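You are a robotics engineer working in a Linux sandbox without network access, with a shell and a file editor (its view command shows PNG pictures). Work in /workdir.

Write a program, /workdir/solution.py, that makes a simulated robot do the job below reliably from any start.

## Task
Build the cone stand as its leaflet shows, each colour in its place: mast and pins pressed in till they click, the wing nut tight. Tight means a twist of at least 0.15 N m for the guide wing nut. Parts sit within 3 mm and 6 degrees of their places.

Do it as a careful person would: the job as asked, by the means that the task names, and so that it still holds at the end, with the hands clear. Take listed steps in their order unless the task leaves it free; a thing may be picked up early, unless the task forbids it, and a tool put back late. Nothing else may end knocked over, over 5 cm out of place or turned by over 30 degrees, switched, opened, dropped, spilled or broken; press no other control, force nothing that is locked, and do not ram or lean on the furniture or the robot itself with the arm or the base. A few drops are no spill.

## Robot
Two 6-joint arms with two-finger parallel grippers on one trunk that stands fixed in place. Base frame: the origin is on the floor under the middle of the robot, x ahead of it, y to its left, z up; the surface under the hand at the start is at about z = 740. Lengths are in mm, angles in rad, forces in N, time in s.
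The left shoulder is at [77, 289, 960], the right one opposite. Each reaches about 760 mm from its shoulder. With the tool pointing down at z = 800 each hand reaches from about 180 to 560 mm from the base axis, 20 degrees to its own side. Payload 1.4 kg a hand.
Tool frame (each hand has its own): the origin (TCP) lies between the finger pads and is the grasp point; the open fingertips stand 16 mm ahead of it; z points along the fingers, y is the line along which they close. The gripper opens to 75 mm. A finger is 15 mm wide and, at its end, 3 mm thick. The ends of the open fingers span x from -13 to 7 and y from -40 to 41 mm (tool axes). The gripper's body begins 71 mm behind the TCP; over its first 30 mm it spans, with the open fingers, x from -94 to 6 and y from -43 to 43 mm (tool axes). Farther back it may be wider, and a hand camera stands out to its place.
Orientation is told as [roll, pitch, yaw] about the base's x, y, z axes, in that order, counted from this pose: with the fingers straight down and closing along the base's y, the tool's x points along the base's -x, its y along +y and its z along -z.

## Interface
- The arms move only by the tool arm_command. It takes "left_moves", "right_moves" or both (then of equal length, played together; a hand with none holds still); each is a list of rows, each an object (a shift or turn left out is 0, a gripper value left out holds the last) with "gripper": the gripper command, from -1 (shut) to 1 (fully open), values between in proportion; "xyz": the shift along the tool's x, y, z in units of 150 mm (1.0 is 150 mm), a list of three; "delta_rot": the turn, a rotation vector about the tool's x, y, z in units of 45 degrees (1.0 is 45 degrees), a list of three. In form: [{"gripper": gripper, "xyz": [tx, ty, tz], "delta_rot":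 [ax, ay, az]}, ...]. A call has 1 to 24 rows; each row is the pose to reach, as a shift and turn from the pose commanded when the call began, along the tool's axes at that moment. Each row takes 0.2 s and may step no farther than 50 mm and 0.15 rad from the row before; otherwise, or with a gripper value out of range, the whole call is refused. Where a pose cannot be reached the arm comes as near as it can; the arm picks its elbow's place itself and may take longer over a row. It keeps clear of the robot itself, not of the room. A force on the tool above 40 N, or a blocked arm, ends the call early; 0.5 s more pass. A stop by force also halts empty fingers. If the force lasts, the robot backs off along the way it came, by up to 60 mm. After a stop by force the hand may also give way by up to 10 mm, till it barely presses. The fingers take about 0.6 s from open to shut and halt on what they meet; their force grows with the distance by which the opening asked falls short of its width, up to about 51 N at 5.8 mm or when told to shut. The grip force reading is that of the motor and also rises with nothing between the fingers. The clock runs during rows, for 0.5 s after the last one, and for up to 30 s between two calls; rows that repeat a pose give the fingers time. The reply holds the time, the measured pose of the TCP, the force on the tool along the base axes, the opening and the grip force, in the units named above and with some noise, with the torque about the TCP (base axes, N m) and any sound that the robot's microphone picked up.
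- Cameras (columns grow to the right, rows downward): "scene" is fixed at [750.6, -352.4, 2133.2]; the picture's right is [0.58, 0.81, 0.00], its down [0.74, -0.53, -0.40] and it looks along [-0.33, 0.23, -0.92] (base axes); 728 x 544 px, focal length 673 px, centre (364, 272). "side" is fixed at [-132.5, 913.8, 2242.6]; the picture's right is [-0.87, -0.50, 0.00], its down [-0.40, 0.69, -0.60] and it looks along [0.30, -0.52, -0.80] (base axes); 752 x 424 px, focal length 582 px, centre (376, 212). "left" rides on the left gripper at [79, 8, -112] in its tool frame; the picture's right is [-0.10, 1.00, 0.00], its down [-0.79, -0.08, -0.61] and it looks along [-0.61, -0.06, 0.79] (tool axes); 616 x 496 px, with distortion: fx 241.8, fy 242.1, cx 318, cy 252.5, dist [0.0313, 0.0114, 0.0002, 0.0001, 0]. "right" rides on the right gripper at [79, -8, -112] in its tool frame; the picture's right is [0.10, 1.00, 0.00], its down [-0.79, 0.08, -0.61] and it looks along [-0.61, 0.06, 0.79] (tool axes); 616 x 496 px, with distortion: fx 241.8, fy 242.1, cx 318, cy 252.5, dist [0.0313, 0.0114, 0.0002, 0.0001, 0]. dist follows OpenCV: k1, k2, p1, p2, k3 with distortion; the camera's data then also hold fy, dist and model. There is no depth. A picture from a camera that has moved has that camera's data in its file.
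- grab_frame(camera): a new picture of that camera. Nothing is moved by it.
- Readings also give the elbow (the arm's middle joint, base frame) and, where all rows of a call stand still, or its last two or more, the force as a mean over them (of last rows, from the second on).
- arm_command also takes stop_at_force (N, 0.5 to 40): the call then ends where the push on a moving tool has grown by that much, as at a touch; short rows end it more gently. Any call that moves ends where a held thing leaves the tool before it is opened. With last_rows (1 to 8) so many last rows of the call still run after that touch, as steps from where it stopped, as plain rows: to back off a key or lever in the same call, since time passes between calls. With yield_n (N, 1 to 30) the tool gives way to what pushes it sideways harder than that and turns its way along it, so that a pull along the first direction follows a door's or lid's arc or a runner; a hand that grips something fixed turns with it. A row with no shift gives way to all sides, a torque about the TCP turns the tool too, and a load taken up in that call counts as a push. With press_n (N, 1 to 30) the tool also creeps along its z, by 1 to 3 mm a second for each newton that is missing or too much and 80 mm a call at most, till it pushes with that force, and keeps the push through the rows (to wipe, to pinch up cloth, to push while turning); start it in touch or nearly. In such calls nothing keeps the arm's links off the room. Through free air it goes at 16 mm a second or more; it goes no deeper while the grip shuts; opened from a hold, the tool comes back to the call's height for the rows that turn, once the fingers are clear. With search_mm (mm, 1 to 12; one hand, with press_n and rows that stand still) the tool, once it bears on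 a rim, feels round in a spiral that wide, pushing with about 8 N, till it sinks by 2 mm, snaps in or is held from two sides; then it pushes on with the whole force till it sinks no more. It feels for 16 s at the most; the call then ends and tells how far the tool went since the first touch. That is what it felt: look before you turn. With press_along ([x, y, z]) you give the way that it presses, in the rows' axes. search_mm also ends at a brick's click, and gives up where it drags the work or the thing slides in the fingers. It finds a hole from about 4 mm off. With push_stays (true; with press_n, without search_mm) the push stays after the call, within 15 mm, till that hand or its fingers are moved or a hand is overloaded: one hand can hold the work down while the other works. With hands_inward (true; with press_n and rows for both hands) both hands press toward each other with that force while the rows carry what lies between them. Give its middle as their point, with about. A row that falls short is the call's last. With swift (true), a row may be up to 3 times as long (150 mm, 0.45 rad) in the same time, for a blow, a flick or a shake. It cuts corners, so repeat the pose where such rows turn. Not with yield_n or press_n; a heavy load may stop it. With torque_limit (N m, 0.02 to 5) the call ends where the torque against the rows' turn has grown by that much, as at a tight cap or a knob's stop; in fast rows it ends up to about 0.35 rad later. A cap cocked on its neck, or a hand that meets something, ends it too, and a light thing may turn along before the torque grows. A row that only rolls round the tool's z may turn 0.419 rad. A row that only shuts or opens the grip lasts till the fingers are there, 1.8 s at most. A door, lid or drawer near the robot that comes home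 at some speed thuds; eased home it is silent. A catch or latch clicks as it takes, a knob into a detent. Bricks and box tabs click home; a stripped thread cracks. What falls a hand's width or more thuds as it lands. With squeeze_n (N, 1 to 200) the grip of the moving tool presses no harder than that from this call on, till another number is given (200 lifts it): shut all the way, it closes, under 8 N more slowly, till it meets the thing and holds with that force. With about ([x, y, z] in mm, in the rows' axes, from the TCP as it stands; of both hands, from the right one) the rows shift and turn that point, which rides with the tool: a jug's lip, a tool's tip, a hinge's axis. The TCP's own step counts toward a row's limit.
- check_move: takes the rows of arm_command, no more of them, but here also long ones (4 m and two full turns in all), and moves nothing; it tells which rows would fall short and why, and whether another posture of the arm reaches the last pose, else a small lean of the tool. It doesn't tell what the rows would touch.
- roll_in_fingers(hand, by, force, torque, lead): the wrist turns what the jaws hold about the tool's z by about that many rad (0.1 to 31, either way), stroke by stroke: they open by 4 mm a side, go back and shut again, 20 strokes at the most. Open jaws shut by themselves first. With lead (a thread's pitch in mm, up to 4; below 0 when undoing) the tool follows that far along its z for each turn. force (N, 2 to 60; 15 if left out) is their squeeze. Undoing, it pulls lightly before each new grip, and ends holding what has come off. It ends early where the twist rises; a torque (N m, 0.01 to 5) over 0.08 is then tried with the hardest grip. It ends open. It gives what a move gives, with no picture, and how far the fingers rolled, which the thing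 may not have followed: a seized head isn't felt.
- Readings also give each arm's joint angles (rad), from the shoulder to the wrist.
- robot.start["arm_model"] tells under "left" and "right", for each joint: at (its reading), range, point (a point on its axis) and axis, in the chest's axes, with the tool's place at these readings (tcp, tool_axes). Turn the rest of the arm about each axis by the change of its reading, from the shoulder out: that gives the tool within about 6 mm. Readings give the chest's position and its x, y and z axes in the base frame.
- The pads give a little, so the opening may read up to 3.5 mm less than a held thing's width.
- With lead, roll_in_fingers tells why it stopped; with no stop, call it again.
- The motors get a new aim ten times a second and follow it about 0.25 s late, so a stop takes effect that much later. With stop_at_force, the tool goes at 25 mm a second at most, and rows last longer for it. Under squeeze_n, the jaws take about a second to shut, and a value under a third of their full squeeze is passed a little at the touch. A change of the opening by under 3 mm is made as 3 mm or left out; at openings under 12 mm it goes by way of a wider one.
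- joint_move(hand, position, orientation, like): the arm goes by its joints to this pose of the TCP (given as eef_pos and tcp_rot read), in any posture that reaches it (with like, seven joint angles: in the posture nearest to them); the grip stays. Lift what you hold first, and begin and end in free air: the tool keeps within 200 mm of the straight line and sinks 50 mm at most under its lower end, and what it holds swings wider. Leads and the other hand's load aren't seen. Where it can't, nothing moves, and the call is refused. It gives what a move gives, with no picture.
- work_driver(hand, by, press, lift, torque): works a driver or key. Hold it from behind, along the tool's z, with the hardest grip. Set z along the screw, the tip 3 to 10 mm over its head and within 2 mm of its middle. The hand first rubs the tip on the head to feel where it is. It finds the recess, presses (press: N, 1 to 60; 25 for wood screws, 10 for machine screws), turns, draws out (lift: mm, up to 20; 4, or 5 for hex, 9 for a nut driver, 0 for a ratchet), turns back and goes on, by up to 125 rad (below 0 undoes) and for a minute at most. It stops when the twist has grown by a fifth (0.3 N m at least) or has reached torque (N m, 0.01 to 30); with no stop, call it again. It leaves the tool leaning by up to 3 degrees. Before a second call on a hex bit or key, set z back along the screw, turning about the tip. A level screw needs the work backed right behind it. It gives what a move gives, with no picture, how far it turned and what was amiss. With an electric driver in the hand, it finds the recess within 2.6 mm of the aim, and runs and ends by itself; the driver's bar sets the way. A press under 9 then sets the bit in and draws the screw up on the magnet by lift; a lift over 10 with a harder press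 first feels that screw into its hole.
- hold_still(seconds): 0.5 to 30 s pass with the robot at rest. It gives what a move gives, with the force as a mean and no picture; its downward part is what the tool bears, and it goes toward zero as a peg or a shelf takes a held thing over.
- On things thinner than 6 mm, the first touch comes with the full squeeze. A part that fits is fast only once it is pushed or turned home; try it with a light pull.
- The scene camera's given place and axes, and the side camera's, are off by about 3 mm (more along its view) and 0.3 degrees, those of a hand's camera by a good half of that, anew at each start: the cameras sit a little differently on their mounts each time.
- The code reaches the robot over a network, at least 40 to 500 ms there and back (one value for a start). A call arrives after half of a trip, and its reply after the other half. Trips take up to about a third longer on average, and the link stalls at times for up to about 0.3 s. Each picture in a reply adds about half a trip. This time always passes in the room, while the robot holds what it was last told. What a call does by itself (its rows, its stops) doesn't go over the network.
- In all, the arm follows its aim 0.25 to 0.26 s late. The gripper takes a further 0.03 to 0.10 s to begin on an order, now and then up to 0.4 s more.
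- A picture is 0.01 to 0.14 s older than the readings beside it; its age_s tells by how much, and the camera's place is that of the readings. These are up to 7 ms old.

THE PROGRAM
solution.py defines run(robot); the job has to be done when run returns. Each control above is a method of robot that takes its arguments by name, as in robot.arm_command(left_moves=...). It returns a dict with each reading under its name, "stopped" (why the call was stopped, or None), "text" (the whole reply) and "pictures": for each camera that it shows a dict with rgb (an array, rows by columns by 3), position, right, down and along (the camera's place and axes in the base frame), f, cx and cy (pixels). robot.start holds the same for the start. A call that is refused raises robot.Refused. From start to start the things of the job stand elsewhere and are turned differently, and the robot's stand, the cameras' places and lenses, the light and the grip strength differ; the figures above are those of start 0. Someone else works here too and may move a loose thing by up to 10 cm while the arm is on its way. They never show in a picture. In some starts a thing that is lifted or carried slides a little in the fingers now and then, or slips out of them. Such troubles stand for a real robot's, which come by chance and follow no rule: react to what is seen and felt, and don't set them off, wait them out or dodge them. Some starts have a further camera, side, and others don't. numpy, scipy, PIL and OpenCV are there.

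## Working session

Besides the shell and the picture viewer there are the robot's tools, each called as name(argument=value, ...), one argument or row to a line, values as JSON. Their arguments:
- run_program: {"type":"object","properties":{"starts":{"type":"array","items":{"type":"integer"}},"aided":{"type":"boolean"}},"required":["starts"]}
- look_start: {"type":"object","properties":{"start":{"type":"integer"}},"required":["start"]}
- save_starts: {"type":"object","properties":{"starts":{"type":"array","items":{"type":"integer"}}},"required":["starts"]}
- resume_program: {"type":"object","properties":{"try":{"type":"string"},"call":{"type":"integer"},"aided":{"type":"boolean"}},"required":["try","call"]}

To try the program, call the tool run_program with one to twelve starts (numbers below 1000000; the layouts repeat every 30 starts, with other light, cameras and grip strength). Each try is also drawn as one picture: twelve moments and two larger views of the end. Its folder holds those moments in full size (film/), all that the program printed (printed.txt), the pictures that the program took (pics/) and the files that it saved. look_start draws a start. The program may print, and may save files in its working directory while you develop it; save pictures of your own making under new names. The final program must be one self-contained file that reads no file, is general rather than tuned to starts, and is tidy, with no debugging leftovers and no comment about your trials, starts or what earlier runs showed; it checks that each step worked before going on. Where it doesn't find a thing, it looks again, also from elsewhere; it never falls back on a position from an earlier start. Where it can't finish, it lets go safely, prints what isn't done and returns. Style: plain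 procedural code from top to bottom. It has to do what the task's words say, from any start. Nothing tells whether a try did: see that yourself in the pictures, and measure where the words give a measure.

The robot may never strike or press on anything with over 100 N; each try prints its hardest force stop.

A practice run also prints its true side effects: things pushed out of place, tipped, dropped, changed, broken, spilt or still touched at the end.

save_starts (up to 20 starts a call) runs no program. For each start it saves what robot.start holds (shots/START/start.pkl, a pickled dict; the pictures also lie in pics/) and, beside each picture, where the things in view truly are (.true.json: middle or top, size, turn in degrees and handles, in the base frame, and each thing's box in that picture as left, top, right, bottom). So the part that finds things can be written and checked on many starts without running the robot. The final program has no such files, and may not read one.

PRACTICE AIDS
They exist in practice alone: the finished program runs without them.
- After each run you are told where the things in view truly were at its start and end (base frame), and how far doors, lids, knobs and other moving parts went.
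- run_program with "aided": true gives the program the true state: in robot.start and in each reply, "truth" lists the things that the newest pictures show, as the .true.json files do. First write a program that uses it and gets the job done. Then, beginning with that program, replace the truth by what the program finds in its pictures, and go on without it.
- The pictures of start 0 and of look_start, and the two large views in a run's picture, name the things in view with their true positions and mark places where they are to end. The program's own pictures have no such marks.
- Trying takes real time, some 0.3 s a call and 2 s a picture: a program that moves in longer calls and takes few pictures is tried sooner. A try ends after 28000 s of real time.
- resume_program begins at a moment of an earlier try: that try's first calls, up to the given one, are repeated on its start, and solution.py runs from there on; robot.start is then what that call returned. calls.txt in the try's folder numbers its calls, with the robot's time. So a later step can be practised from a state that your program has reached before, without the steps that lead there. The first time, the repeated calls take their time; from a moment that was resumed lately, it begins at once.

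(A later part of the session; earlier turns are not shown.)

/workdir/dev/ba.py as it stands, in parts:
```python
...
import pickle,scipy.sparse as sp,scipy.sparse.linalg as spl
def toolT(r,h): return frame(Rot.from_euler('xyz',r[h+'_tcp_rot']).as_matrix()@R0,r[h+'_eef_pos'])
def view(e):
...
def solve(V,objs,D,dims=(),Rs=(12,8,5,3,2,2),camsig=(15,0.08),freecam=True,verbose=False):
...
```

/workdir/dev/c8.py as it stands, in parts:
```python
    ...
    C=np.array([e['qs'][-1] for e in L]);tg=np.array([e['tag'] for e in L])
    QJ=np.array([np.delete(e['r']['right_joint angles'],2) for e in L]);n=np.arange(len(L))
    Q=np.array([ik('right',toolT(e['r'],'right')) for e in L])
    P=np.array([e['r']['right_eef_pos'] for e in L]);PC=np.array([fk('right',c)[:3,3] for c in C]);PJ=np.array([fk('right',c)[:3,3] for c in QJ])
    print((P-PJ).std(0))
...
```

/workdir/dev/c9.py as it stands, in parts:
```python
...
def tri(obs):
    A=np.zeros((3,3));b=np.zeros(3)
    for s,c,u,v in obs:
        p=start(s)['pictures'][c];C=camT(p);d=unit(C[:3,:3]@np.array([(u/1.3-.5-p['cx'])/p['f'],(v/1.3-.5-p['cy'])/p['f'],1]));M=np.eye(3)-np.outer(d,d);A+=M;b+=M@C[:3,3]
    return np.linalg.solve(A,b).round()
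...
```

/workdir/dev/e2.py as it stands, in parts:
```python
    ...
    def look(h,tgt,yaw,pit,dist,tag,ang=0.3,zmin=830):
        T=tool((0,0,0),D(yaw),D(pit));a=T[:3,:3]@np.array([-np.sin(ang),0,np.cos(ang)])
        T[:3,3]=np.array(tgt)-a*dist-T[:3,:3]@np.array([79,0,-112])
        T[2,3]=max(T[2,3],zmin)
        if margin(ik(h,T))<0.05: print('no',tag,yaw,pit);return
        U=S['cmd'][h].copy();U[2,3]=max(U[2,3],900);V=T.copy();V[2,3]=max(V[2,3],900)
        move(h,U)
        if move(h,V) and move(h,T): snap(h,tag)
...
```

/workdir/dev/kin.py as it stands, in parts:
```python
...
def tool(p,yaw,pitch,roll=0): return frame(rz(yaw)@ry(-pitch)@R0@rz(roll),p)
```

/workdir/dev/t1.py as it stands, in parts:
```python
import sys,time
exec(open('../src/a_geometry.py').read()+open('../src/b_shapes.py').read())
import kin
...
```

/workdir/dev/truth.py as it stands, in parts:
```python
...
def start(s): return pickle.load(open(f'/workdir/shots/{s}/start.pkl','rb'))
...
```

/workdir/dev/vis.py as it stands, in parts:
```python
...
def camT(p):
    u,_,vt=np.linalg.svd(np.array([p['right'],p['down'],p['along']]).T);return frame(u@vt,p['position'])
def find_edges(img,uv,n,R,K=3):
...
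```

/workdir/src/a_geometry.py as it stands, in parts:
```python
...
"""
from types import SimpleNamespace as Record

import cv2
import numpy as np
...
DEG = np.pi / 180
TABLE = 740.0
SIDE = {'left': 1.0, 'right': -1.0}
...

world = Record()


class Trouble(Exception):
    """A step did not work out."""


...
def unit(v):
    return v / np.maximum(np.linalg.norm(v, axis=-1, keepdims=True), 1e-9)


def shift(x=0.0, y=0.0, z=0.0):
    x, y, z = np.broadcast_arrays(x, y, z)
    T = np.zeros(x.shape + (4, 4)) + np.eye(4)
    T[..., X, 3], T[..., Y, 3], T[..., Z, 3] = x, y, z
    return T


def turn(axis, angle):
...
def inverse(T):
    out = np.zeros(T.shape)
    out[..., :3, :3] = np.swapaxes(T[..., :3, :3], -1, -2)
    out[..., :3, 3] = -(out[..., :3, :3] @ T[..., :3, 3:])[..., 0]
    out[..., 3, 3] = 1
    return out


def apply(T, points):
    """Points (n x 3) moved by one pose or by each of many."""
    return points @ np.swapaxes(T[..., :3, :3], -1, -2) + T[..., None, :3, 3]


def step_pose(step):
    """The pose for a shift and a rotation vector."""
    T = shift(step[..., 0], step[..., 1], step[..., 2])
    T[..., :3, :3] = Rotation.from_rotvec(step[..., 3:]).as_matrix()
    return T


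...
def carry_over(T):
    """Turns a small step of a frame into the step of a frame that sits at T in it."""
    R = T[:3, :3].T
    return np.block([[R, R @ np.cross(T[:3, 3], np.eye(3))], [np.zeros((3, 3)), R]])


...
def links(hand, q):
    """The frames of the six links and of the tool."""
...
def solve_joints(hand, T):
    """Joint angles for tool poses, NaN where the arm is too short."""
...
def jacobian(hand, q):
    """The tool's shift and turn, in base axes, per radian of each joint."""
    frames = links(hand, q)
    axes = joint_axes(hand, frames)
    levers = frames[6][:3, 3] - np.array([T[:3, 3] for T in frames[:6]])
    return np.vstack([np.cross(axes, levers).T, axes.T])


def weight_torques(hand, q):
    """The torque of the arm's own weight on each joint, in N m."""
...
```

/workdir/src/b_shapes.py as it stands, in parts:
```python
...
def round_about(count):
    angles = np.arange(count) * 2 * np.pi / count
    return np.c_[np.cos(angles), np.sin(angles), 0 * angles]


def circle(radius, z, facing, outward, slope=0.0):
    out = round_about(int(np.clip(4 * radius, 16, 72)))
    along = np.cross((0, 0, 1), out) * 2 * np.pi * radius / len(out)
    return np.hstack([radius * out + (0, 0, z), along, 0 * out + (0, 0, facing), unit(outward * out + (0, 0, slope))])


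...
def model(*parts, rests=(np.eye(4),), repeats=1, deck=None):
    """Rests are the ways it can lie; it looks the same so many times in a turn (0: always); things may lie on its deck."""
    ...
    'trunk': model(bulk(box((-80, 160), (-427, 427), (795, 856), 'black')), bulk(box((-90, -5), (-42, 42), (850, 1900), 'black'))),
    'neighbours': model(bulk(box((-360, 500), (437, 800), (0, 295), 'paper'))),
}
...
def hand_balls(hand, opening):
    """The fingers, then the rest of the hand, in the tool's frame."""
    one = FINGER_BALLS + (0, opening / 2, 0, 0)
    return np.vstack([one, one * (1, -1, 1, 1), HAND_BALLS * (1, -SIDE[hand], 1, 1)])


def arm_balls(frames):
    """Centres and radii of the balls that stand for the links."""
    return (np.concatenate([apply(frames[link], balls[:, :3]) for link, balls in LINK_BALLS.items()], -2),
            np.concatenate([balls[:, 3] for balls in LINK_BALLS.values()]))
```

```bash
cd /workdir; python3 - <<'E'
s=open('src/a_geometry.py').read()
s=s.replace("from types import SimpleNamespace as Record\n\n","")
s=s.replace('''world = Record()


class Trouble(Exception):
    """A step did not work out."""
''','''
class Record:
    """A bundle of named values."""

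    def __init__(self, **fields):
        self.__dict__.update(fields)


class Trouble(Exception):
    """A step did not work out."""


world = Record()
''')
open('src/a_geometry.py','w').write(s)
E
cat > src/c_vision.py <<'E'


# ---------------------------------------------------------------- the filter: arms, cameras and things

ARM_GUESS = np.array([[0, 0, 0, 0, 0, 0], [0, 0.15, 0.2, 0.3, 0.3, 0], [0.15, 0.07, 0.05, 0.03, 0.08, 0.04], [0] * 6]) * DEG
ARM_DOUBT = np.array([[1, 1.5, 1.5, 2, 2, 2], [0.001, 0.15, 0.2, 0.3, 0.3, 0.3], [0.06] * 6, [0.04, 0.04, 0.05, 0.06, 0.06, 0.08]]) * DEG
PLAY = ARM_GUESS[2]


def doubt(along, about):
    """Six standard deviations from mm and degrees."""
    return np.r_[np.broadcast_to(along, 3), np.broadcast_to(about, 3) * DEG]


def reserve(sigmas):
    count = len(world.cov)
    world.cov = np.pad(world.cov, (0, len(sigmas)))
    world.cov[count:, count:] = np.diag(np.square(sigmas))
    return slice(count, count + len(sigmas))


def add_frame(local, sigmas, parent=None, **fields):
    frame = Record(local=local, parent=parent, slot=reserve(sigmas), **fields)
    world.frames.append(frame)
    return frame


def add_thing(kind, local=None, sigmas=np.zeros(6), parent=None):
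    """Something with a shape. It has no pose till it is found."""
    thing = add_frame(local, sigmas, parent, kind=kind, model=MODELS[kind], built=False)
    world.things.append(thing)
    return thing


def known(*kinds):
    return [thing for thing in world.things if thing.local is not None and (thing.kind in kinds or not kinds)]


def put(thing, local, sigmas, parent=None):
    """Forgets what was known of the thing's pose and starts anew."""
    thing.local, thing.parent = local, parent
    world.cov[thing.slot], world.cov[:, thing.slot] = 0, 0
    loosen(thing, sigmas)


def loosen(thing, sigmas):
    world.cov[thing.slot, thing.slot] += np.diag(np.square(sigmas))


def error_terms(arm, q):
    """What each row of an arm's errors is multiplied by: offset, sag, play, the rest."""
    return np.stack([1 + 0 * q, weight_torques(arm.hand, q), -arm.slack + 0 * q, 1 + 0 * q], -2)


def true_joints(arm, q):
    return q + np.sum(error_terms(arm, q) * arm.errors, -2)


def tool_at(arm, q):
    """Where the tool truly is when the joints read q."""
    return links(arm.hand, true_joints(arm, q))[6] @ arm.tool.local


def joints_for(arm, T):
    """The joint readings at which the tool truly is at T."""
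    wanted = solve_joints(arm.hand, T @ inverse(arm.tool.local))
    q = 2 * wanted - true_joints(arm, wanted)
    return q + wanted - true_joints(arm, q)


def pose(frame):
    if frame is None:
        return np.eye(4)
    if frame in world.arms.values():
        return links(frame.hand, true_joints(frame, frame.q))[6]
    return pose(frame.parent) @ frame.local


def sway(frame):
    """How the frame moves, in its own axes, with each unknown of the filter."""
    if frame is None:
        return np.zeros((6, len(world.cov)))
    if frame in world.arms.values():
        out = sway(None)
        J = np.kron(np.eye(2), pose(frame)[:3, :3].T) @ jacobian(frame.hand, true_joints(frame, frame.q))
        out[:, frame.slot] = np.hstack([J * term for term in error_terms(frame, frame.q)])
        return out
    out = carry_over(frame.local) @ sway(frame.parent)
    out[:, frame.slot] += np.eye(6)
    return out


def correct(change):
    for arm in world.arms.values():
        arm.errors = arm.errors + change[arm.slot].reshape(4, 6)
    for frame in world.frames:
        if frame.local is not None:
            frame.local = frame.local @ step_pose(change[frame.slot])


def attach(thing, parent):
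    """From now on the thing moves with that parent."""
    local = inverse(pose(parent)) @ pose(thing)
    rows = sway(thing) - carry_over(local) @ sway(parent)
    world.cov[thing.slot] = rows @ world.cov
    world.cov[:, thing.slot] = world.cov @ rows.T
    thing.local, thing.parent = local, parent


def note(reply):
    """Takes in the readings of a reply."""
    for hand, arm in world.arms.items():
        T = shift(*reply[hand + '_eef_pos'])
        T[:3, :3] = Rotation.from_euler('xyz', reply[hand + '_tcp_rot']).as_matrix() @ turn(Y, np.pi)[:3, :3]
        q = solve_joints(hand, T)
        if np.isnan(q).any():
            q = np.delete(reply[hand + '_joint angles'], 2)
        moved_by = q - arm.q
        arm.slack = np.clip(arm.slack + moved_by / PLAY, -1, 1)
        kept = np.exp(-np.linalg.norm(moved_by) / 0.6 - np.minimum(abs(moved_by) / (0.5 * DEG), 1) * 0.1)
        rest = slice(arm.slot.stop - 6, arm.slot.stop)
        arm.errors[3] *= kept
        world.cov[rest] *= kept[:, None]
        world.cov[:, rest] *= kept
        world.cov[rest, rest] += np.diag((1 - kept ** 2) * ARM_DOUBT[3] ** 2)
        arm.q, arm.opening = q, float(reply[hand + '_width'])
        arm.force = np.array(reply[hand + '_ft_force'], float)
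        arm.moment = np.array(reply[hand + '_moment'], float)
        for side, tip in zip((1, -1), arm.fingers):
            tip.local = shift(y=side * arm.opening / 2) @ np.diag([1.0, side, 1, 1])
    return reply


def given_pose(data):
    u, _, v = np.linalg.svd(np.array([data['right'], data['down'], data['along']]).T)
    T = shift(*data['position'])
    T[:3, :3] = u @ v
    return T


def set_up(robot):
    world.__dict__.update(robot=robot, cov=np.zeros((0, 0)), frames=[], things=[], arms={}, cameras={},
                          random=np.random.default_rng(0))
    for hand in SIDE:
        arm = Record(hand=hand, q=np.delete(robot.start[hand + '_joint angles'], 2), slack=np.zeros(6),
                     errors=ARM_GUESS.copy(), slot=reserve(ARM_DOUBT.ravel()), load=None)
        arm.tool = add_frame(np.eye(4), doubt(2.5, 1.5), arm)
        arm.fingers = [Record(model=MODELS['finger'], kind='finger') for _ in range(2)]
        world.arms[hand] = arm
    note(robot.start)
    for name, data in robot.start['pictures'].items():
        if name in SIDE:
            arm = world.arms[name]
            mount = inverse(links(name, arm.q)[6]) @ given_pose(data)
            world.cameras[name] = add_frame(mount, doubt(1.2, 0.15), arm.tool, gain=None)
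        else:
            world.cameras[name] = add_frame(given_pose(data), doubt(3.0, 0.25), gain=None)
    add_thing('trunk', np.eye(4))


# ---------------------------------------------------------------- pictures

TABLE_RGB = np.array([92.0, 108.0, 133.0])
COLOURS = {  # mean and spread of log(red / green), log(blue / green) and log brightness
    'table': ((-0.15, 0.19, 4.76), (0.04, 0.05, 0.4)),
    'base': ((-0.02, -0.04, 4.85), (0.04, 0.05, 0.5)),
    'wood': ((0.22, -0.40, 4.8), (0.08, 0.14, 0.5)),
    'cream': ((0.03, -0.11, 5.25), (0.04, 0.07, 0.35)),
    'paper': ((0.01, -0.02, 5.15), (0.04, 0.05, 0.4)),
    'red': ((1.05, 0.10, 4.3), (0.3, 0.15, 0.6)),
    'green': ((-0.55, -0.32, 4.5), (0.22, 0.13, 0.6)),
    'gold': ((0.28, -0.9, 4.5), (0.1, 0.3, 0.6)),
    'blue': ((-0.32, 0.6, 4.2), (0.13, 0.2, 0.6)),
    'white': ((0.0, 0.0, 4.95), (0.04, 0.05, 0.45)),
    'black': ((-0.02, 0.06, 3.8), (0.08, 0.1, 0.4)),
    'steel': ((0.0, 0.0, 4.6), (0.06, 0.08, 1.2)),
    'brass': ((0.2, -0.7, 4.5), (0.1, 0.3, 0.8)),
}


def project(picture, points):
    """Pixels of points given in the camera's frame."""
    lens = picture.lens
    flat = points[..., :2] / np.maximum(points[..., 2:], 1)
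    square = np.minimum(np.sum(flat * flat, -1, keepdims=True), 4)
    return flat * (1 + lens.k[0] * square + lens.k[1] * square ** 2) * lens.f + lens.centre


def read_at(image, pixels):
    columns = np.clip(pixels[..., 0] + 0.5, 0, image.shape[1] - 1).astype(int)
    return image[np.clip(pixels[..., 1] + 0.5, 0, image.shape[0] - 1).astype(int), columns]


def in_sight(picture, points, pixels):
    """Inside the picture and not behind the robot."""
    return (points[..., Z] > 25) & (points[..., Z] < read_at(picture.depth, pixels))


def hidden_by(thing, eye, points, shrink):
    """Which lines of sight pass through the thing."""
    T = inverse(pose(thing))
    eye, rays = apply(T, eye[None])[0], (points - eye) @ T[:3, :3].T
    shape = thing.model
    nearest = np.clip(rays @ (shape.middle - eye) / np.sum(rays * rays, 1), 0, 1)
    close = np.linalg.norm(eye + rays * nearest[:, None] - shape.middle, axis=1) < shape.radius
    toward = rays[close] @ shape.planes[:, :3].T
    meets = (shape.planes[:, 3] - shrink - shape.planes[:, :3] @ eye) / np.where(abs(toward) < 1e-9, 1e-9, toward)
    enters = np.maximum.reduceat(np.where(toward < 0, meets, 0), shape.firsts, 1)
    leaves = np.minimum.reduceat(np.where(toward > -1e-9, meets, 1), shape.firsts, 1)
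    close[close] = (np.maximum(enters, 0) < np.minimum(leaves, 1)).any(1)
    return close


def robot_balls(arm):
    frames = links(arm.hand, true_joints(arm, arm.q))
    balls = hand_balls(arm.hand, arm.opening)
    centres, radii = arm_balls(frames)
    return np.vstack([apply(pose(arm.tool), balls[:, :3]), centres]), np.r_[balls[:, 3], radii]


def robot_depth(picture):
    """For each pixel, the depth from which on the robot hides things. The border counts as hidden."""
    depth = np.full(picture.rgb.shape[:2], np.inf, np.float32)
    centres, radii = (np.concatenate(part) for part in zip(*map(robot_balls, world.arms.values())))
    centres = apply(inverse(picture.pose), centres)
    for i in np.argsort(-centres[:, Z]):
        x, y, z = centres[i]
        if z > radii[i] + 12 and np.hypot(x, y) < 1.7 * z + radii[i]:
            size = (radii[i] + 1.0) * picture.lens.f[0] * np.linalg.norm(centres[i]) / z ** 2 + 1
            cv2.circle(depth, [int(v) for v in project(picture, centres[i]).round()], int(size + 0.5), z - radii[i], -1)
    depth[:4], depth[-4:], depth[:, :4], depth[:, -4:] = 0, 0, 0, 0
    return depth


def tints(rgb):
    logs = np.log(rgb + 8)
    return np.stack([logs[..., 0] - logs[..., 1], logs[..., 2] - logs[..., 1], logs.mean(-1)], -1)


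def balance(picture):
    """Gains that give the table top, the commonest colour on the table's plane, its usual look."""
    camera = picture.camera
    tables = known('table')
    x, y = np.meshgrid(np.linspace(-1, 1, 36), np.linspace(-1, 1, 36))
    grid = np.c_[x.ravel(), y.ravel(), 0 * x.ravel()]
    spots = apply(pose(tables[0]), grid * (395, 410, 0)) if tables else grid * (320, 380, 0) + (540, -30, TABLE)
    seen = apply(inverse(picture.pose), spots)
    pixels = project(picture, seen)
    free = in_sight(picture, seen, pixels)
    for thing in known():
        free[free] = ~hidden_by(thing, picture.pose[:3, 3], spots[free] + (0, 0, 1), -6 * (thing.kind != 'table'))
    if free.sum() < 30:
        return camera.gain if camera.gain is not None else np.ones(3)
    colours = read_at(cv2.blur(picture.rgb, (3, 3)), pixels[free])
    scaled = tints(colours) / (0.035, 0.045, 0.35)
    alike = np.linalg.norm(scaled[:, None] - scaled, axis=2) < 1
    camera.gain = TABLE_RGB / np.maximum(np.median(colours[alike[alike.sum(1).argmax()]], 0), 5)
    return camera.gain


def develop(name, data):
    lens = Record(f=np.array([data['f'], data.get('fy', data['f'])]), centre=np.array([data['cx'], data['cy']]),
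                  k=data.get('dist', (0, 0)))
    camera = world.cameras[name]
    picture = Record(name=name, camera=camera, lens=lens, pose=pose(camera), rgb=data['rgb'].astype(np.float32), maps={})
    picture.depth = robot_depth(picture)
    picture.rgb *= balance(picture).astype(np.float32)
    picture.tints = tints(cv2.GaussianBlur(picture.rgb, (0, 0), 0.6))
    return picture


def photograph(*names):
    return [develop(name, note(world.robot.grab_frame(camera=name))['pictures'][name]) for name in names]


def likeness(picture, colour, blur=0):
    """For each pixel, from 0 to 1, how well it has that colour."""
    if (colour, blur) not in picture.maps:
        mean, spread = np.array(COLOURS[colour], np.float32)
        picture.maps[colour, blur] = (cv2.GaussianBlur(likeness(picture, colour), (0, 0), blur) if blur else
                                      1 / (1 + (np.sum(np.square((picture.tints - mean) / spread), -1) / 6) ** 3))
    return picture.maps[colour, blur]


def grain(picture, blur=0):
    """Edges as vectors of twice their angle, of length 1 on a clear edge."""
    if blur not in picture.maps:
        if blur:
            picture.maps[blur] = cv2.GaussianBlur(grain(picture), (0, 0), blur) * np.float32(np.hypot(1, 0.9 * blur))
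        else:
            gx, gy = (cv2.Scharr(picture.rgb, -1, dx, 1 - dx) / 32 for dx in (1, 0))
            peak = cv2.dilate(np.sum(gx * gx + gy * gy, -1), np.ones((3, 3))) + 60
            picture.maps[blur] = np.dstack([np.sum(gx * gx - gy * gy, -1), np.sum(2 * gx * gy, -1)]) / peak[..., None]
    return picture.maps[blur]


def outline(shape, eye, stride=1):
    """Edge samples (point, step) for one or many places of the eye, and which of them face it."""
    edges = shape.edges[::stride]
    sight = unit(eye[..., None, :] - edges[:, :3])
    samples = [np.broadcast_to(edges[:, :6] * (1, 1, 1, stride, stride, stride), eye.shape[:-1] + (len(edges), 6))]
    facing = [np.maximum(np.sum(sight * edges[:, 6:9], -1), np.sum(sight * edges[:, 9:], -1)) > 0.12]
    for z0, r0, z1, r1 in shape.cones:
        count = int(np.clip((z1 - z0) / 1.5 / stride, 2, 40))
        u = (np.arange(count) + 0.5) / count
        cosine = (r0 + (r1 - r0) * (eye[..., Z] - z0) / (z1 - z0)) / np.maximum(np.hypot(eye[..., X], eye[..., Y]), 1e-6)
        for side in (1, -1):
            angle = np.arctan2(eye[..., Y], eye[..., X]) + side * np.arccos(np.clip(cosine, -1, 1))
            out = np.stack([np.cos(angle), np.sin(angle), 0 * angle], -1)[..., None, :]
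            foot, rise = r0 * out + (0, 0, z0), (r1 - r0) * out + (0, 0, z1 - z0)
            samples.append(np.concatenate([foot + u[:, None] * rise, rise / count + 0 * u[:, None]], -1))
            facing.append(np.repeat((abs(cosine) < 0.98)[..., None], count, -1))
    return np.concatenate(samples, -2), np.concatenate(facing, -1)


def colour_match(picture, shape, poses, blur=0, most=60):
    """For each pose, from -1 to 1, whether the shape's faces have their colours."""
    views = inverse(picture.pose) @ poses
    eyes = inverse(views)[:, None, :3, 3]
    total, weight = 0, 1e-6
    for colour, spots in shape.paint.items():
        spots = spots[::1 + len(spots) // most]
        facing = np.clip(np.sum(unit(eyes - spots[:, :3]) * spots[:, 3:], -1), 0, 0.6)
        facing *= 0.1 if colour == 'steel' and len(shape.paint) > 1 else 1
        points = apply(views, spots[:, :3])
        pixels = project(picture, points)
        counts = facing * in_sight(picture, points, pixels) * ~read_at(picture.taken, pixels)
        total = total + np.sum(counts * (2 * read_at(likeness(picture, colour, blur), pixels) - 1), 1)
        weight = weight + facing.sum(1)
    return total / weight


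def edge_match(picture, shape, poses, blur=0):
    """For each pose, up to 1, whether the shape's edges are there."""
    views = inverse(picture.pose) @ poses
    samples, facing = outline(shape, inverse(views)[:, :3, 3], 1 + len(shape.edges) // 160)
    points = apply(views, samples[..., :3])
    pixels = project(picture, points)
    along = project(picture, apply(views, samples[..., :3] + samples[..., 3:])) - pixels
    length = np.linalg.norm(along, axis=-1) + 1e-6
    edge = read_at(grain(picture, blur), pixels)
    agrees = (edge[..., 0] * (along[..., 1] ** 2 - along[..., 0] ** 2) - 2 * edge[..., 1] * along[..., 0] * along[..., 1])
    weight = facing * np.sqrt(length)
    counts = weight * in_sight(picture, points, pixels) * ~read_at(picture.taken, pixels)
    return np.sum(counts * np.clip(agrees / length ** 2, -0.3, 1), 1) / (weight.sum(1) + 1e-6)


def mark_taken(picture, things):
    """Marks the pixels that these things account for."""
    taken = np.zeros(picture.depth.shape, np.uint8)
    for thing in things:
        view = inverse(picture.pose) @ pose(thing)
        for _, corners in thing.model.solids:
            points = apply(view, corners)
            if points[:, Z].min() > 20:
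                cv2.fillConvexPoly(taken, cv2.convexHull(project(picture, points).round().astype(np.int32)), 1)
    picture.taken = taken > 0


def blur_for(picture, place, spread):
    """The blur that suits a search with this spread in mm."""
    pixels = spread * picture.lens.f[0] / np.linalg.norm(place - picture.pose[:3, 3])
    return (0, 1, 2, 4, 8)[np.searchsorted((1.2, 2.5, 5, 10), pixels)]


def match(pictures, shape, poses, spread=0.0):
    scores = 0
    for picture in pictures:
        blur = blur_for(picture, poses[0, :3, 3], spread)
        scores = scores + 0.5 * colour_match(picture, shape, poses, blur // 2) + edge_match(picture, shape, poses, blur)
    return scores / len(pictures)


def climb(score, spread, rounds=6, count=120):
    """The step, drawn ever more narrowly from this spread (a matrix), that scores best."""
    best = np.zeros(len(spread))
    for scale in 0.6 ** np.arange(rounds):
        steps = best + scale * world.random.normal(size=(count, spread.shape[1])) @ spread.T
        steps[0] = best
        scores = score(steps, scale)
        order = np.argsort(-scores)
        best = steps[order[:1 if scale < 0.2 else 5]].mean(0)
    return best, scores[order[0]]


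def root(cov):
    values, vectors = np.linalg.eigh(cov)
    return vectors * np.sqrt(np.maximum(values, 0))


def nudge(rows, step):
    """Corrects the filter's values, not its doubts, so that these rows make that step."""
    correct(world.cov @ rows.T @ np.linalg.lstsq(rows @ world.cov @ rows.T, step, rcond=1e-12)[0])


def aim_roughly(picture):
    """Finds the pose of a camera that may be off by many pixels."""
    rows = sway(picture.camera)
    spread = root(rows @ world.cov @ rows.T)
    angle = np.linalg.norm(spread[3:5]) + np.linalg.norm(spread[:2]) / 400
    if angle * picture.lens.f[0] < 5:
        return
    mark_taken(picture, ())
    marks = [(thing, inverse(picture.pose) @ pose(thing)) for thing in known()
             if thing.kind not in ('table', 'pin', 'washer', 'nut') and thing.model.paint]

    def score(steps, scale):
        cameras = picture.pose @ inverse(step_pose(steps))
        return sum(match([picture], thing.model, cameras @ view, 0.6 * scale * angle * np.linalg.norm(view[:3, 3]))
                   for thing, view in marks)

    nudge(rows, climb(score, spread, rounds=7, count=200)[0])
    picture.pose = pose(picture.camera)


def edge_peaks(picture, pixels, normals, reach):
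    """Offsets and strengths of the three clearest edges along each normal."""
    steps = np.arange(-2 * reach - 4, 2 * reach + 5) * 0.5
    profile = 0
    for aside in (-1, 0, 1):
        at = (pixels[:, None] + steps[:, None] * normals[:, None] + aside * normals[:, None, ::-1] * (-1, 1)).astype(np.float32)
        profile = profile + cv2.remap(picture.rgb, at[..., 0], at[..., 1], cv2.INTER_CUBIC, borderMode=cv2.BORDER_REPLICATE) / 3
    taps = np.arange(-3, 4) * 0.5
    kernel = taps * np.exp(-taps ** 2 / 0.845)
    slope = np.linalg.norm(cv2.filter2D(profile, -1, (kernel / (kernel @ taps))[None].astype(np.float32)), axis=2)[:, 3:-3]
    before, here, after = slope[:, :-2], slope[:, 1:-1], slope[:, 2:]
    peaks = np.where((here > before) & (here >= after), here, 0)
    offsets = steps[4:-4] + 0.25 * (before - after) / np.minimum(before - 2 * here + after, -1e-6)
    order = np.argsort(-peaks, 1)[:, :3]
    return np.take_along_axis(offsets, order, 1), np.take_along_axis(peaks, order, 1)


def trace(sight):
    """Pixels, normals and weights of a sight's samples, and how they move with the thing's pose."""
    view = sight.view @ step_pose(sight.step)
    points = sight.samples[:, :3]
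    seen = apply(view, points)
    pixels = project(sight.picture, seen)
    along = project(sight.picture, apply(view, points + sight.samples[:, 3:])) - pixels
    normals = unit(along[:, ::-1] * (1, -1))
    moves = np.stack([np.sum((project(sight.picture, seen + 0.01 * axis) - pixels) * normals, 1) / 0.01
                      for axis in view[:3, :3].T], 1)
    sight.pixels, sight.normals, sight.weights = pixels, normals, np.minimum(np.linalg.norm(along, axis=1) / 2, 1)
    sight.moves = np.hstack([moves, np.cross(points, moves)])


def sights_of(picture, things):
    """The edges that the picture should show, thing by thing."""
    eye = picture.pose[:3, 3]
    marks = [(thing, pose(thing), sway(thing), np.eye(4)) for thing in things]
    arm = world.arms.get(picture.name)
    if arm and not arm.load and arm.opening > 20:
        marks += [(tip, pose(arm.tool), sway(arm.tool), tip.local) for tip in arm.fingers]
    sights = []
    for thing, T, rows, inner in marks:
        view = inverse(picture.pose) @ T
        samples, facing = outline(thing.model, inverse(view @ inner)[:3, 3])
        samples = np.hstack([apply(inner, samples[:, :3]), samples[:, 3:] @ inner[:3, :3].T])
        if thing.kind != 'finger':
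            seen = apply(view, samples[:, :3])
            facing &= in_sight(picture, seen, project(picture, seen)) & (abs(apply(T, samples[:, :3])[:, Z] - TABLE + 14) > 15.3)
        if facing.sum() >= 8:
            sights.append(Record(picture=picture, thing=thing, view=view, samples=samples[facing], step=np.zeros(6),
                                 rows=rows - carry_over(view) @ sway(picture.camera), points=apply(T, samples[facing, :3])))
    if not sights:
        return []
    points = np.vstack([sight.points for sight in sights])
    covered = np.any([hidden_by(thing, eye, points, 0.4) for thing in known()], 0)
    for sight, lost in zip(sights, np.split(covered, np.cumsum([len(sight.points) for sight in sights]))):
        sight.samples = sight.samples[~lost]
    return [sight for sight in sights if len(sight.samples) >= 8]


def sight_floor(sight):
    """The doubt that stays however many samples agree, since light and blur shift whole edges."""
    centre = sight.samples[:, :3].mean(0)
    ray = centre - inverse(sight.view)[:3, 3]
    distance = np.linalg.norm(ray)
    spread = sight.pixels - sight.pixels.mean(0)
    size, width = np.sqrt(np.mean(spread ** 2)) + 1, np.mean(abs(np.sum(spread * sight.normals, 1))) + 1
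    axes = shift(*centre)
    axes[:3, :3] = np.linalg.svd(ray[None])[2][::-1].T
    axes[:3, X] *= np.linalg.det(axes[:3, :3])
    across = distance / sight.picture.lens.f[0]
    floor = carry_over(inverse(axes)) * 0.2 * np.array([across, across, distance / width, 2 / size, 2 / size, 0.7 / size])
    return floor @ floor.T


def fit(pictures, things=None):
    """Fits the filter to pictures of one moment. Returns for each thing how well and how much it was seen."""
    things = known() if things is None else things
    sights = [sight for picture in pictures for sight in sights_of(picture, [t for t in things if t.kind not in ROUGH])]
    if not sights:
        return {}
    rows = np.vstack([sight.rows for sight in sights])
    prior = rows @ world.cov @ rows.T
    for i, sight in enumerate(sights):
        sight.block = slice(6 * i, 6 * i + 6)
        trace(sight)
        prior[sight.block, sight.block] += sight_floor(sight)
        sight.spread = np.sqrt(np.sum(sight.moves @ prior[sight.block, sight.block] * sight.moves, 1)).clip(0.5, 5)
        sight.trusted = True
    scales = [scale for scale in (1, 0.6, 0.35, 0.2) if scale * max(sight.spread.max() for sight in sights) > 0.8] + [0, 0]
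    for last, scale in enumerate(scales, 1 - len(scales)):
        for sight in sights:
            trace(sight)
            sight.kernel = np.maximum(scale * sight.spread, 0.55)[:, None]
            offsets, strengths = edge_peaks(sight.picture, sight.pixels, sight.normals, int(2 * sight.kernel.max() + 1.5))
            sight.offsets = offsets + (sight.moves @ sight.step)[:, None]
            sight.merits = np.clip((strengths - 3) / 10, 0, 1) * strengths / np.maximum(strengths[:, :1], 1e-6)
        for _ in range(3):
            certainty, pull = np.zeros(prior.shape), np.zeros(len(prior))
            for sight in sights:
                odds = sight.merits * np.exp(-0.5 * ((sight.offsets - (sight.moves @ sight.step)[:, None]) / sight.kernel) ** 2)
                odds /= odds.sum(1, keepdims=True) + 0.1
                sight.quality = odds.sum(1) @ sight.weights / (sight.weights.sum() + 1e-6)
                sight.trusted &= last < 0 or sight.quality > 0.33
                weights = sight.trusted * 0.3 * sight.weights / sight.kernel[:, 0] ** 2
                certainty[sight.block, sight.block] = sight.moves.T @ (sight.moves * (weights * odds.sum(1))[:, None])
                pull[sight.block] = sight.moves.T @ (weights * np.sum(odds * sight.offsets, 1))
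            system = np.eye(len(prior)) + certainty @ prior
            lever = np.linalg.solve(system, pull)
            for sight in sights:
                sight.step = prior[sight.block] @ lever
    gain = world.cov @ rows.T
    correct(gain @ lever)
    world.cov -= gain @ np.linalg.solve(system, certainty) @ gain.T
    world.cov = (world.cov + world.cov.T) / 2
    verdicts = {}
    for picture in pictures:
        picture.pose, picture.sights = pose(picture.camera), [sight for sight in sights if sight.picture is picture]
    for sight in sights:
        good, amount = verdicts.get(sight.thing, (0, 0))
        verdicts[sight.thing] = (good + sight.quality * sight.weights.sum(), amount + sight.weights.sum())
    return {thing: (good / (amount + 1e-6), amount) for thing, (good, amount) in verdicts.items()}


ROUGH = ('table', 'leaflet', 'neighbours', 'trunk')


# ---------------------------------------------------------------- searching

def floor_under(points, without=None):
    """The height of the table, or of the deck that lies on it, under these points."""
    height = np.full(points.shape[:-1], TABLE)
    for thing in known():
        if thing.model.deck and thing is not without:
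            half_x, half_y, top = thing.model.deck
            local = apply(inverse(pose(thing)), points)
            height = np.where((abs(local[..., X]) < half_x) & (abs(local[..., Y]) < half_y), TABLE + top, height)
    return height


def laid_down(thing, poses):
    """The poses, raised or lowered till the thing touches what is under it."""
    skin = apply(poses, thing.model.skin)
    floor = TABLE if thing.model.deck or thing.kind in ROUGH else floor_under(skin, thing)
    return shift(z=np.max(floor - skin[..., Z], -1) - 30 * (thing.kind == 'table')) @ poses


def search(thing, pictures, centre, radius, rests=None, yaws=None, seeds=6):
    """Looks for the thing lying about. Returns the best score, pose and its doubts, or None."""
    shape = thing.model
    centred = shift(*-shape.middle)
    pitch = float(np.clip(shape.radius / 9, 3, 12)) if thing.kind not in ('mast', 'guide', 'rack', 'pin') else 5.0
    x, y = np.meshgrid(*[np.arange(-r, r + 1, pitch) for r in np.broadcast_to(radius, 2)])
    places = np.c_[x.ravel(), y.ravel(), 0 * x.ravel()] + (*centre[:2], 0)
    places[:, Z] = TABLE if shape.deck or thing.kind in ROUGH else floor_under(places, thing)
    others = [other for other in known() if other is not thing and other.kind != 'table']
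    for picture in pictures:
        mark_taken(picture, [other for other in others if shape.deck or not other.model.deck])
    found = []
    for rest in shape.rests if rests is None else rests:
        period = 2 * np.pi / (1 if abs(rest[Z, Z]) < 0.999 else shape.repeats or 1e9)
        turns = np.arange(0, period, np.clip(1.3 * pitch / shape.radius, 3 * DEG, 20 * DEG)) if yaws is None else yaws
        lying = shift(z=-apply(rest @ centred, shape.skin)[:, Z].min() - 30 * (thing.kind == 'table')) @ rest @ centred
        height = (lying @ np.r_[shape.middle, 1])[Z]
        fits = 0
        for picture in pictures:
            points = apply(inverse(picture.pose), places + (0, 0, height))
            size = int(np.clip(0.3 * shape.radius * picture.lens.f[0] / points[:, Z].mean(), 2, 12))
            fits = fits + read_at(cv2.dilate(likeness(picture, next(iter(shape.paint)), 1) * ~picture.taken,
                                             np.ones((size, size))), project(picture, points))
        likely = places[fits > 0.4 * fits.max()]
        likely = likely[world.random.permutation(len(likely))[:6000]]
        for yaw in turns if len(likely) else ():
            poses = shift(*likely.T) @ turn(Z, yaw) @ lying
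            scores = sum(colour_match(picture, shape, poses, blur_for(picture, likely[0], pitch / 2), 24) for picture in pictures)
            poses = poses[np.argsort(-scores)[:30 + 1500 // len(turns)]]
            scores = match(pictures, shape, poses, pitch / 2)
            found += [(scores[i], poses[i], rest, height) for i in np.argsort(-scores)[:3 + 40 // len(turns)]]
    chosen = []
    for _, T, rest, height in sorted(found, key=lambda entry: -entry[0]):
        if len(chosen) < seeds and all(mismatch(shape, T, other) > 0.35 * min(shape.radius, 60) for other, _, _ in chosen):
            chosen.append((T, rest, height))
    return max((settle_guess(thing, pictures, *guess, pitch) for guess in chosen), key=lambda entry: entry[0], default=None)


def mismatch(shape, A, B):
    """How far apart two poses of a shape are."""
    return np.linalg.norm(apply(A, shape.skin[::5]) - apply(B, shape.skin[::5]), axis=1).mean()


def settle_guess(thing, pictures, T, rest, height, pitch):
    """Refines a guess. A thing may lean where it lies at the edge of a deck."""
    shape = thing.model
    middle = shift(*apply(T, shape.middle[None])[0])
    around = floor_under(apply(T, shape.skin[None] + 4 * round_about(4)[:, None]), thing)
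    leans = (np.ptp(around) > 0 and thing.kind != 'mast' or thing.kind == 'nut') and not shape.deck and thing.kind not in ROUGH
    spread = doubt((0.7 * pitch, 0.7 * pitch, 0), (10 * leans, 10 * leans, np.clip(50 * pitch / shape.radius, 2, 12)))

    def poses(steps):
        return laid_down(thing, middle @ step_pose(steps) @ inverse(middle) @ T)

    def score(steps, scale):
        tried = poses(steps)
        centres = apply(tried, shape.middle[None])[:, 0]
        propped = np.maximum(centres[:, Z] - height - floor_under(centres, thing), 0) * leans
        return match(pictures, shape, tried, 0.7 * pitch * scale) - 0.01 * propped - 0.1 * np.hypot(steps[:, 3], steps[:, 4])

    step, best = climb(score, np.diag(spread), rounds=7 if leans else 5)
    tilted = np.hypot(step[3], step[4]) > 5 * DEG or thing.kind == 'nut'
    step[3:5] *= tilted
    T = poses(step[None])[0]
    lean = 6 if tilted else 3 if leans else 0.15
    sigmas = doubt((2, 2, 0.1 + lean / 4), (lean, lean, np.clip(150 / shape.radius, 1, 6)))
    return best, T, np.concatenate([np.sqrt(T[:3, :3].T ** 2 @ half ** 2) for half in (sigmas[:3], sigmas[3:])])
E
cd dev; python3 c4.py | grep -A1 tool.*off | grep -v '^--'
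```

```text
   tool [-0.72  1.65 -3.03] [-0.27 -0.16  2.81] off [ 0.19 -0.74 -0.66 -0.46  1.28  0.52] 
   grav [ 0.    0.06  0.27  0.28 -0.03  0.  ] play [-0.14 -0.06 -0.04 -0.03 -0.08 -0.04]
   tool [-1.22  1.97 -1.26] [-0.33 -0.07  2.14] off [ 0.54 -0.11 -0.7  -0.39  1.31 -0.42] 
   grav [ 0.    0.05  0.11  0.3   0.03 -0.  ] play [-0.16 -0.06 -0.03 -0.03 -0.07 -0.05]
   tool [ 2.24  0.68 -2.72] [-0.18  0.11  0.34] off [-0.71  0.52 -2.78  0.89 -0.72  0.08] 
   grav [ 0.    0.01  0.46  0.18 -0.13  0.  ] play [-0.15 -0.08 -0.05 -0.03 -0.07 -0.04]
   tool [ 3.17  0.26 -0.69] [-0.2  -0.48  0.06] off [ 0.64 -3.96  1.59 -2.81 -0.52 -0.02] 
   grav [ 0.    0.27  0.03  0.48  0.74 -0.  ] play [-0.2  -0.08 -0.05 -0.05 -0.2  -0.01]
   tool [ 2.35  1.98 -2.38] [-0.35 -0.36  0.75] off [-0.55 -2.64  0.13 -1.31 -1.44  0.2 ] 
   grav [0.   0.16 0.3  0.48 0.12 0.01] play [-0.1  -0.09 -0.11 -0.09 -0.11  0.01]
   tool [ 3.24 -1.93 -1.92] [-0.19 -0.36 -1.15] off [ 0.38 -1.53  0.1  -0.76  0.38  0.26] 
   grav [ 0.    0.12  0.11  0.14  0.55 -0.  ] play [-0.13 -0.03 -0.02 -0.02 -0.12 -0.04]
```

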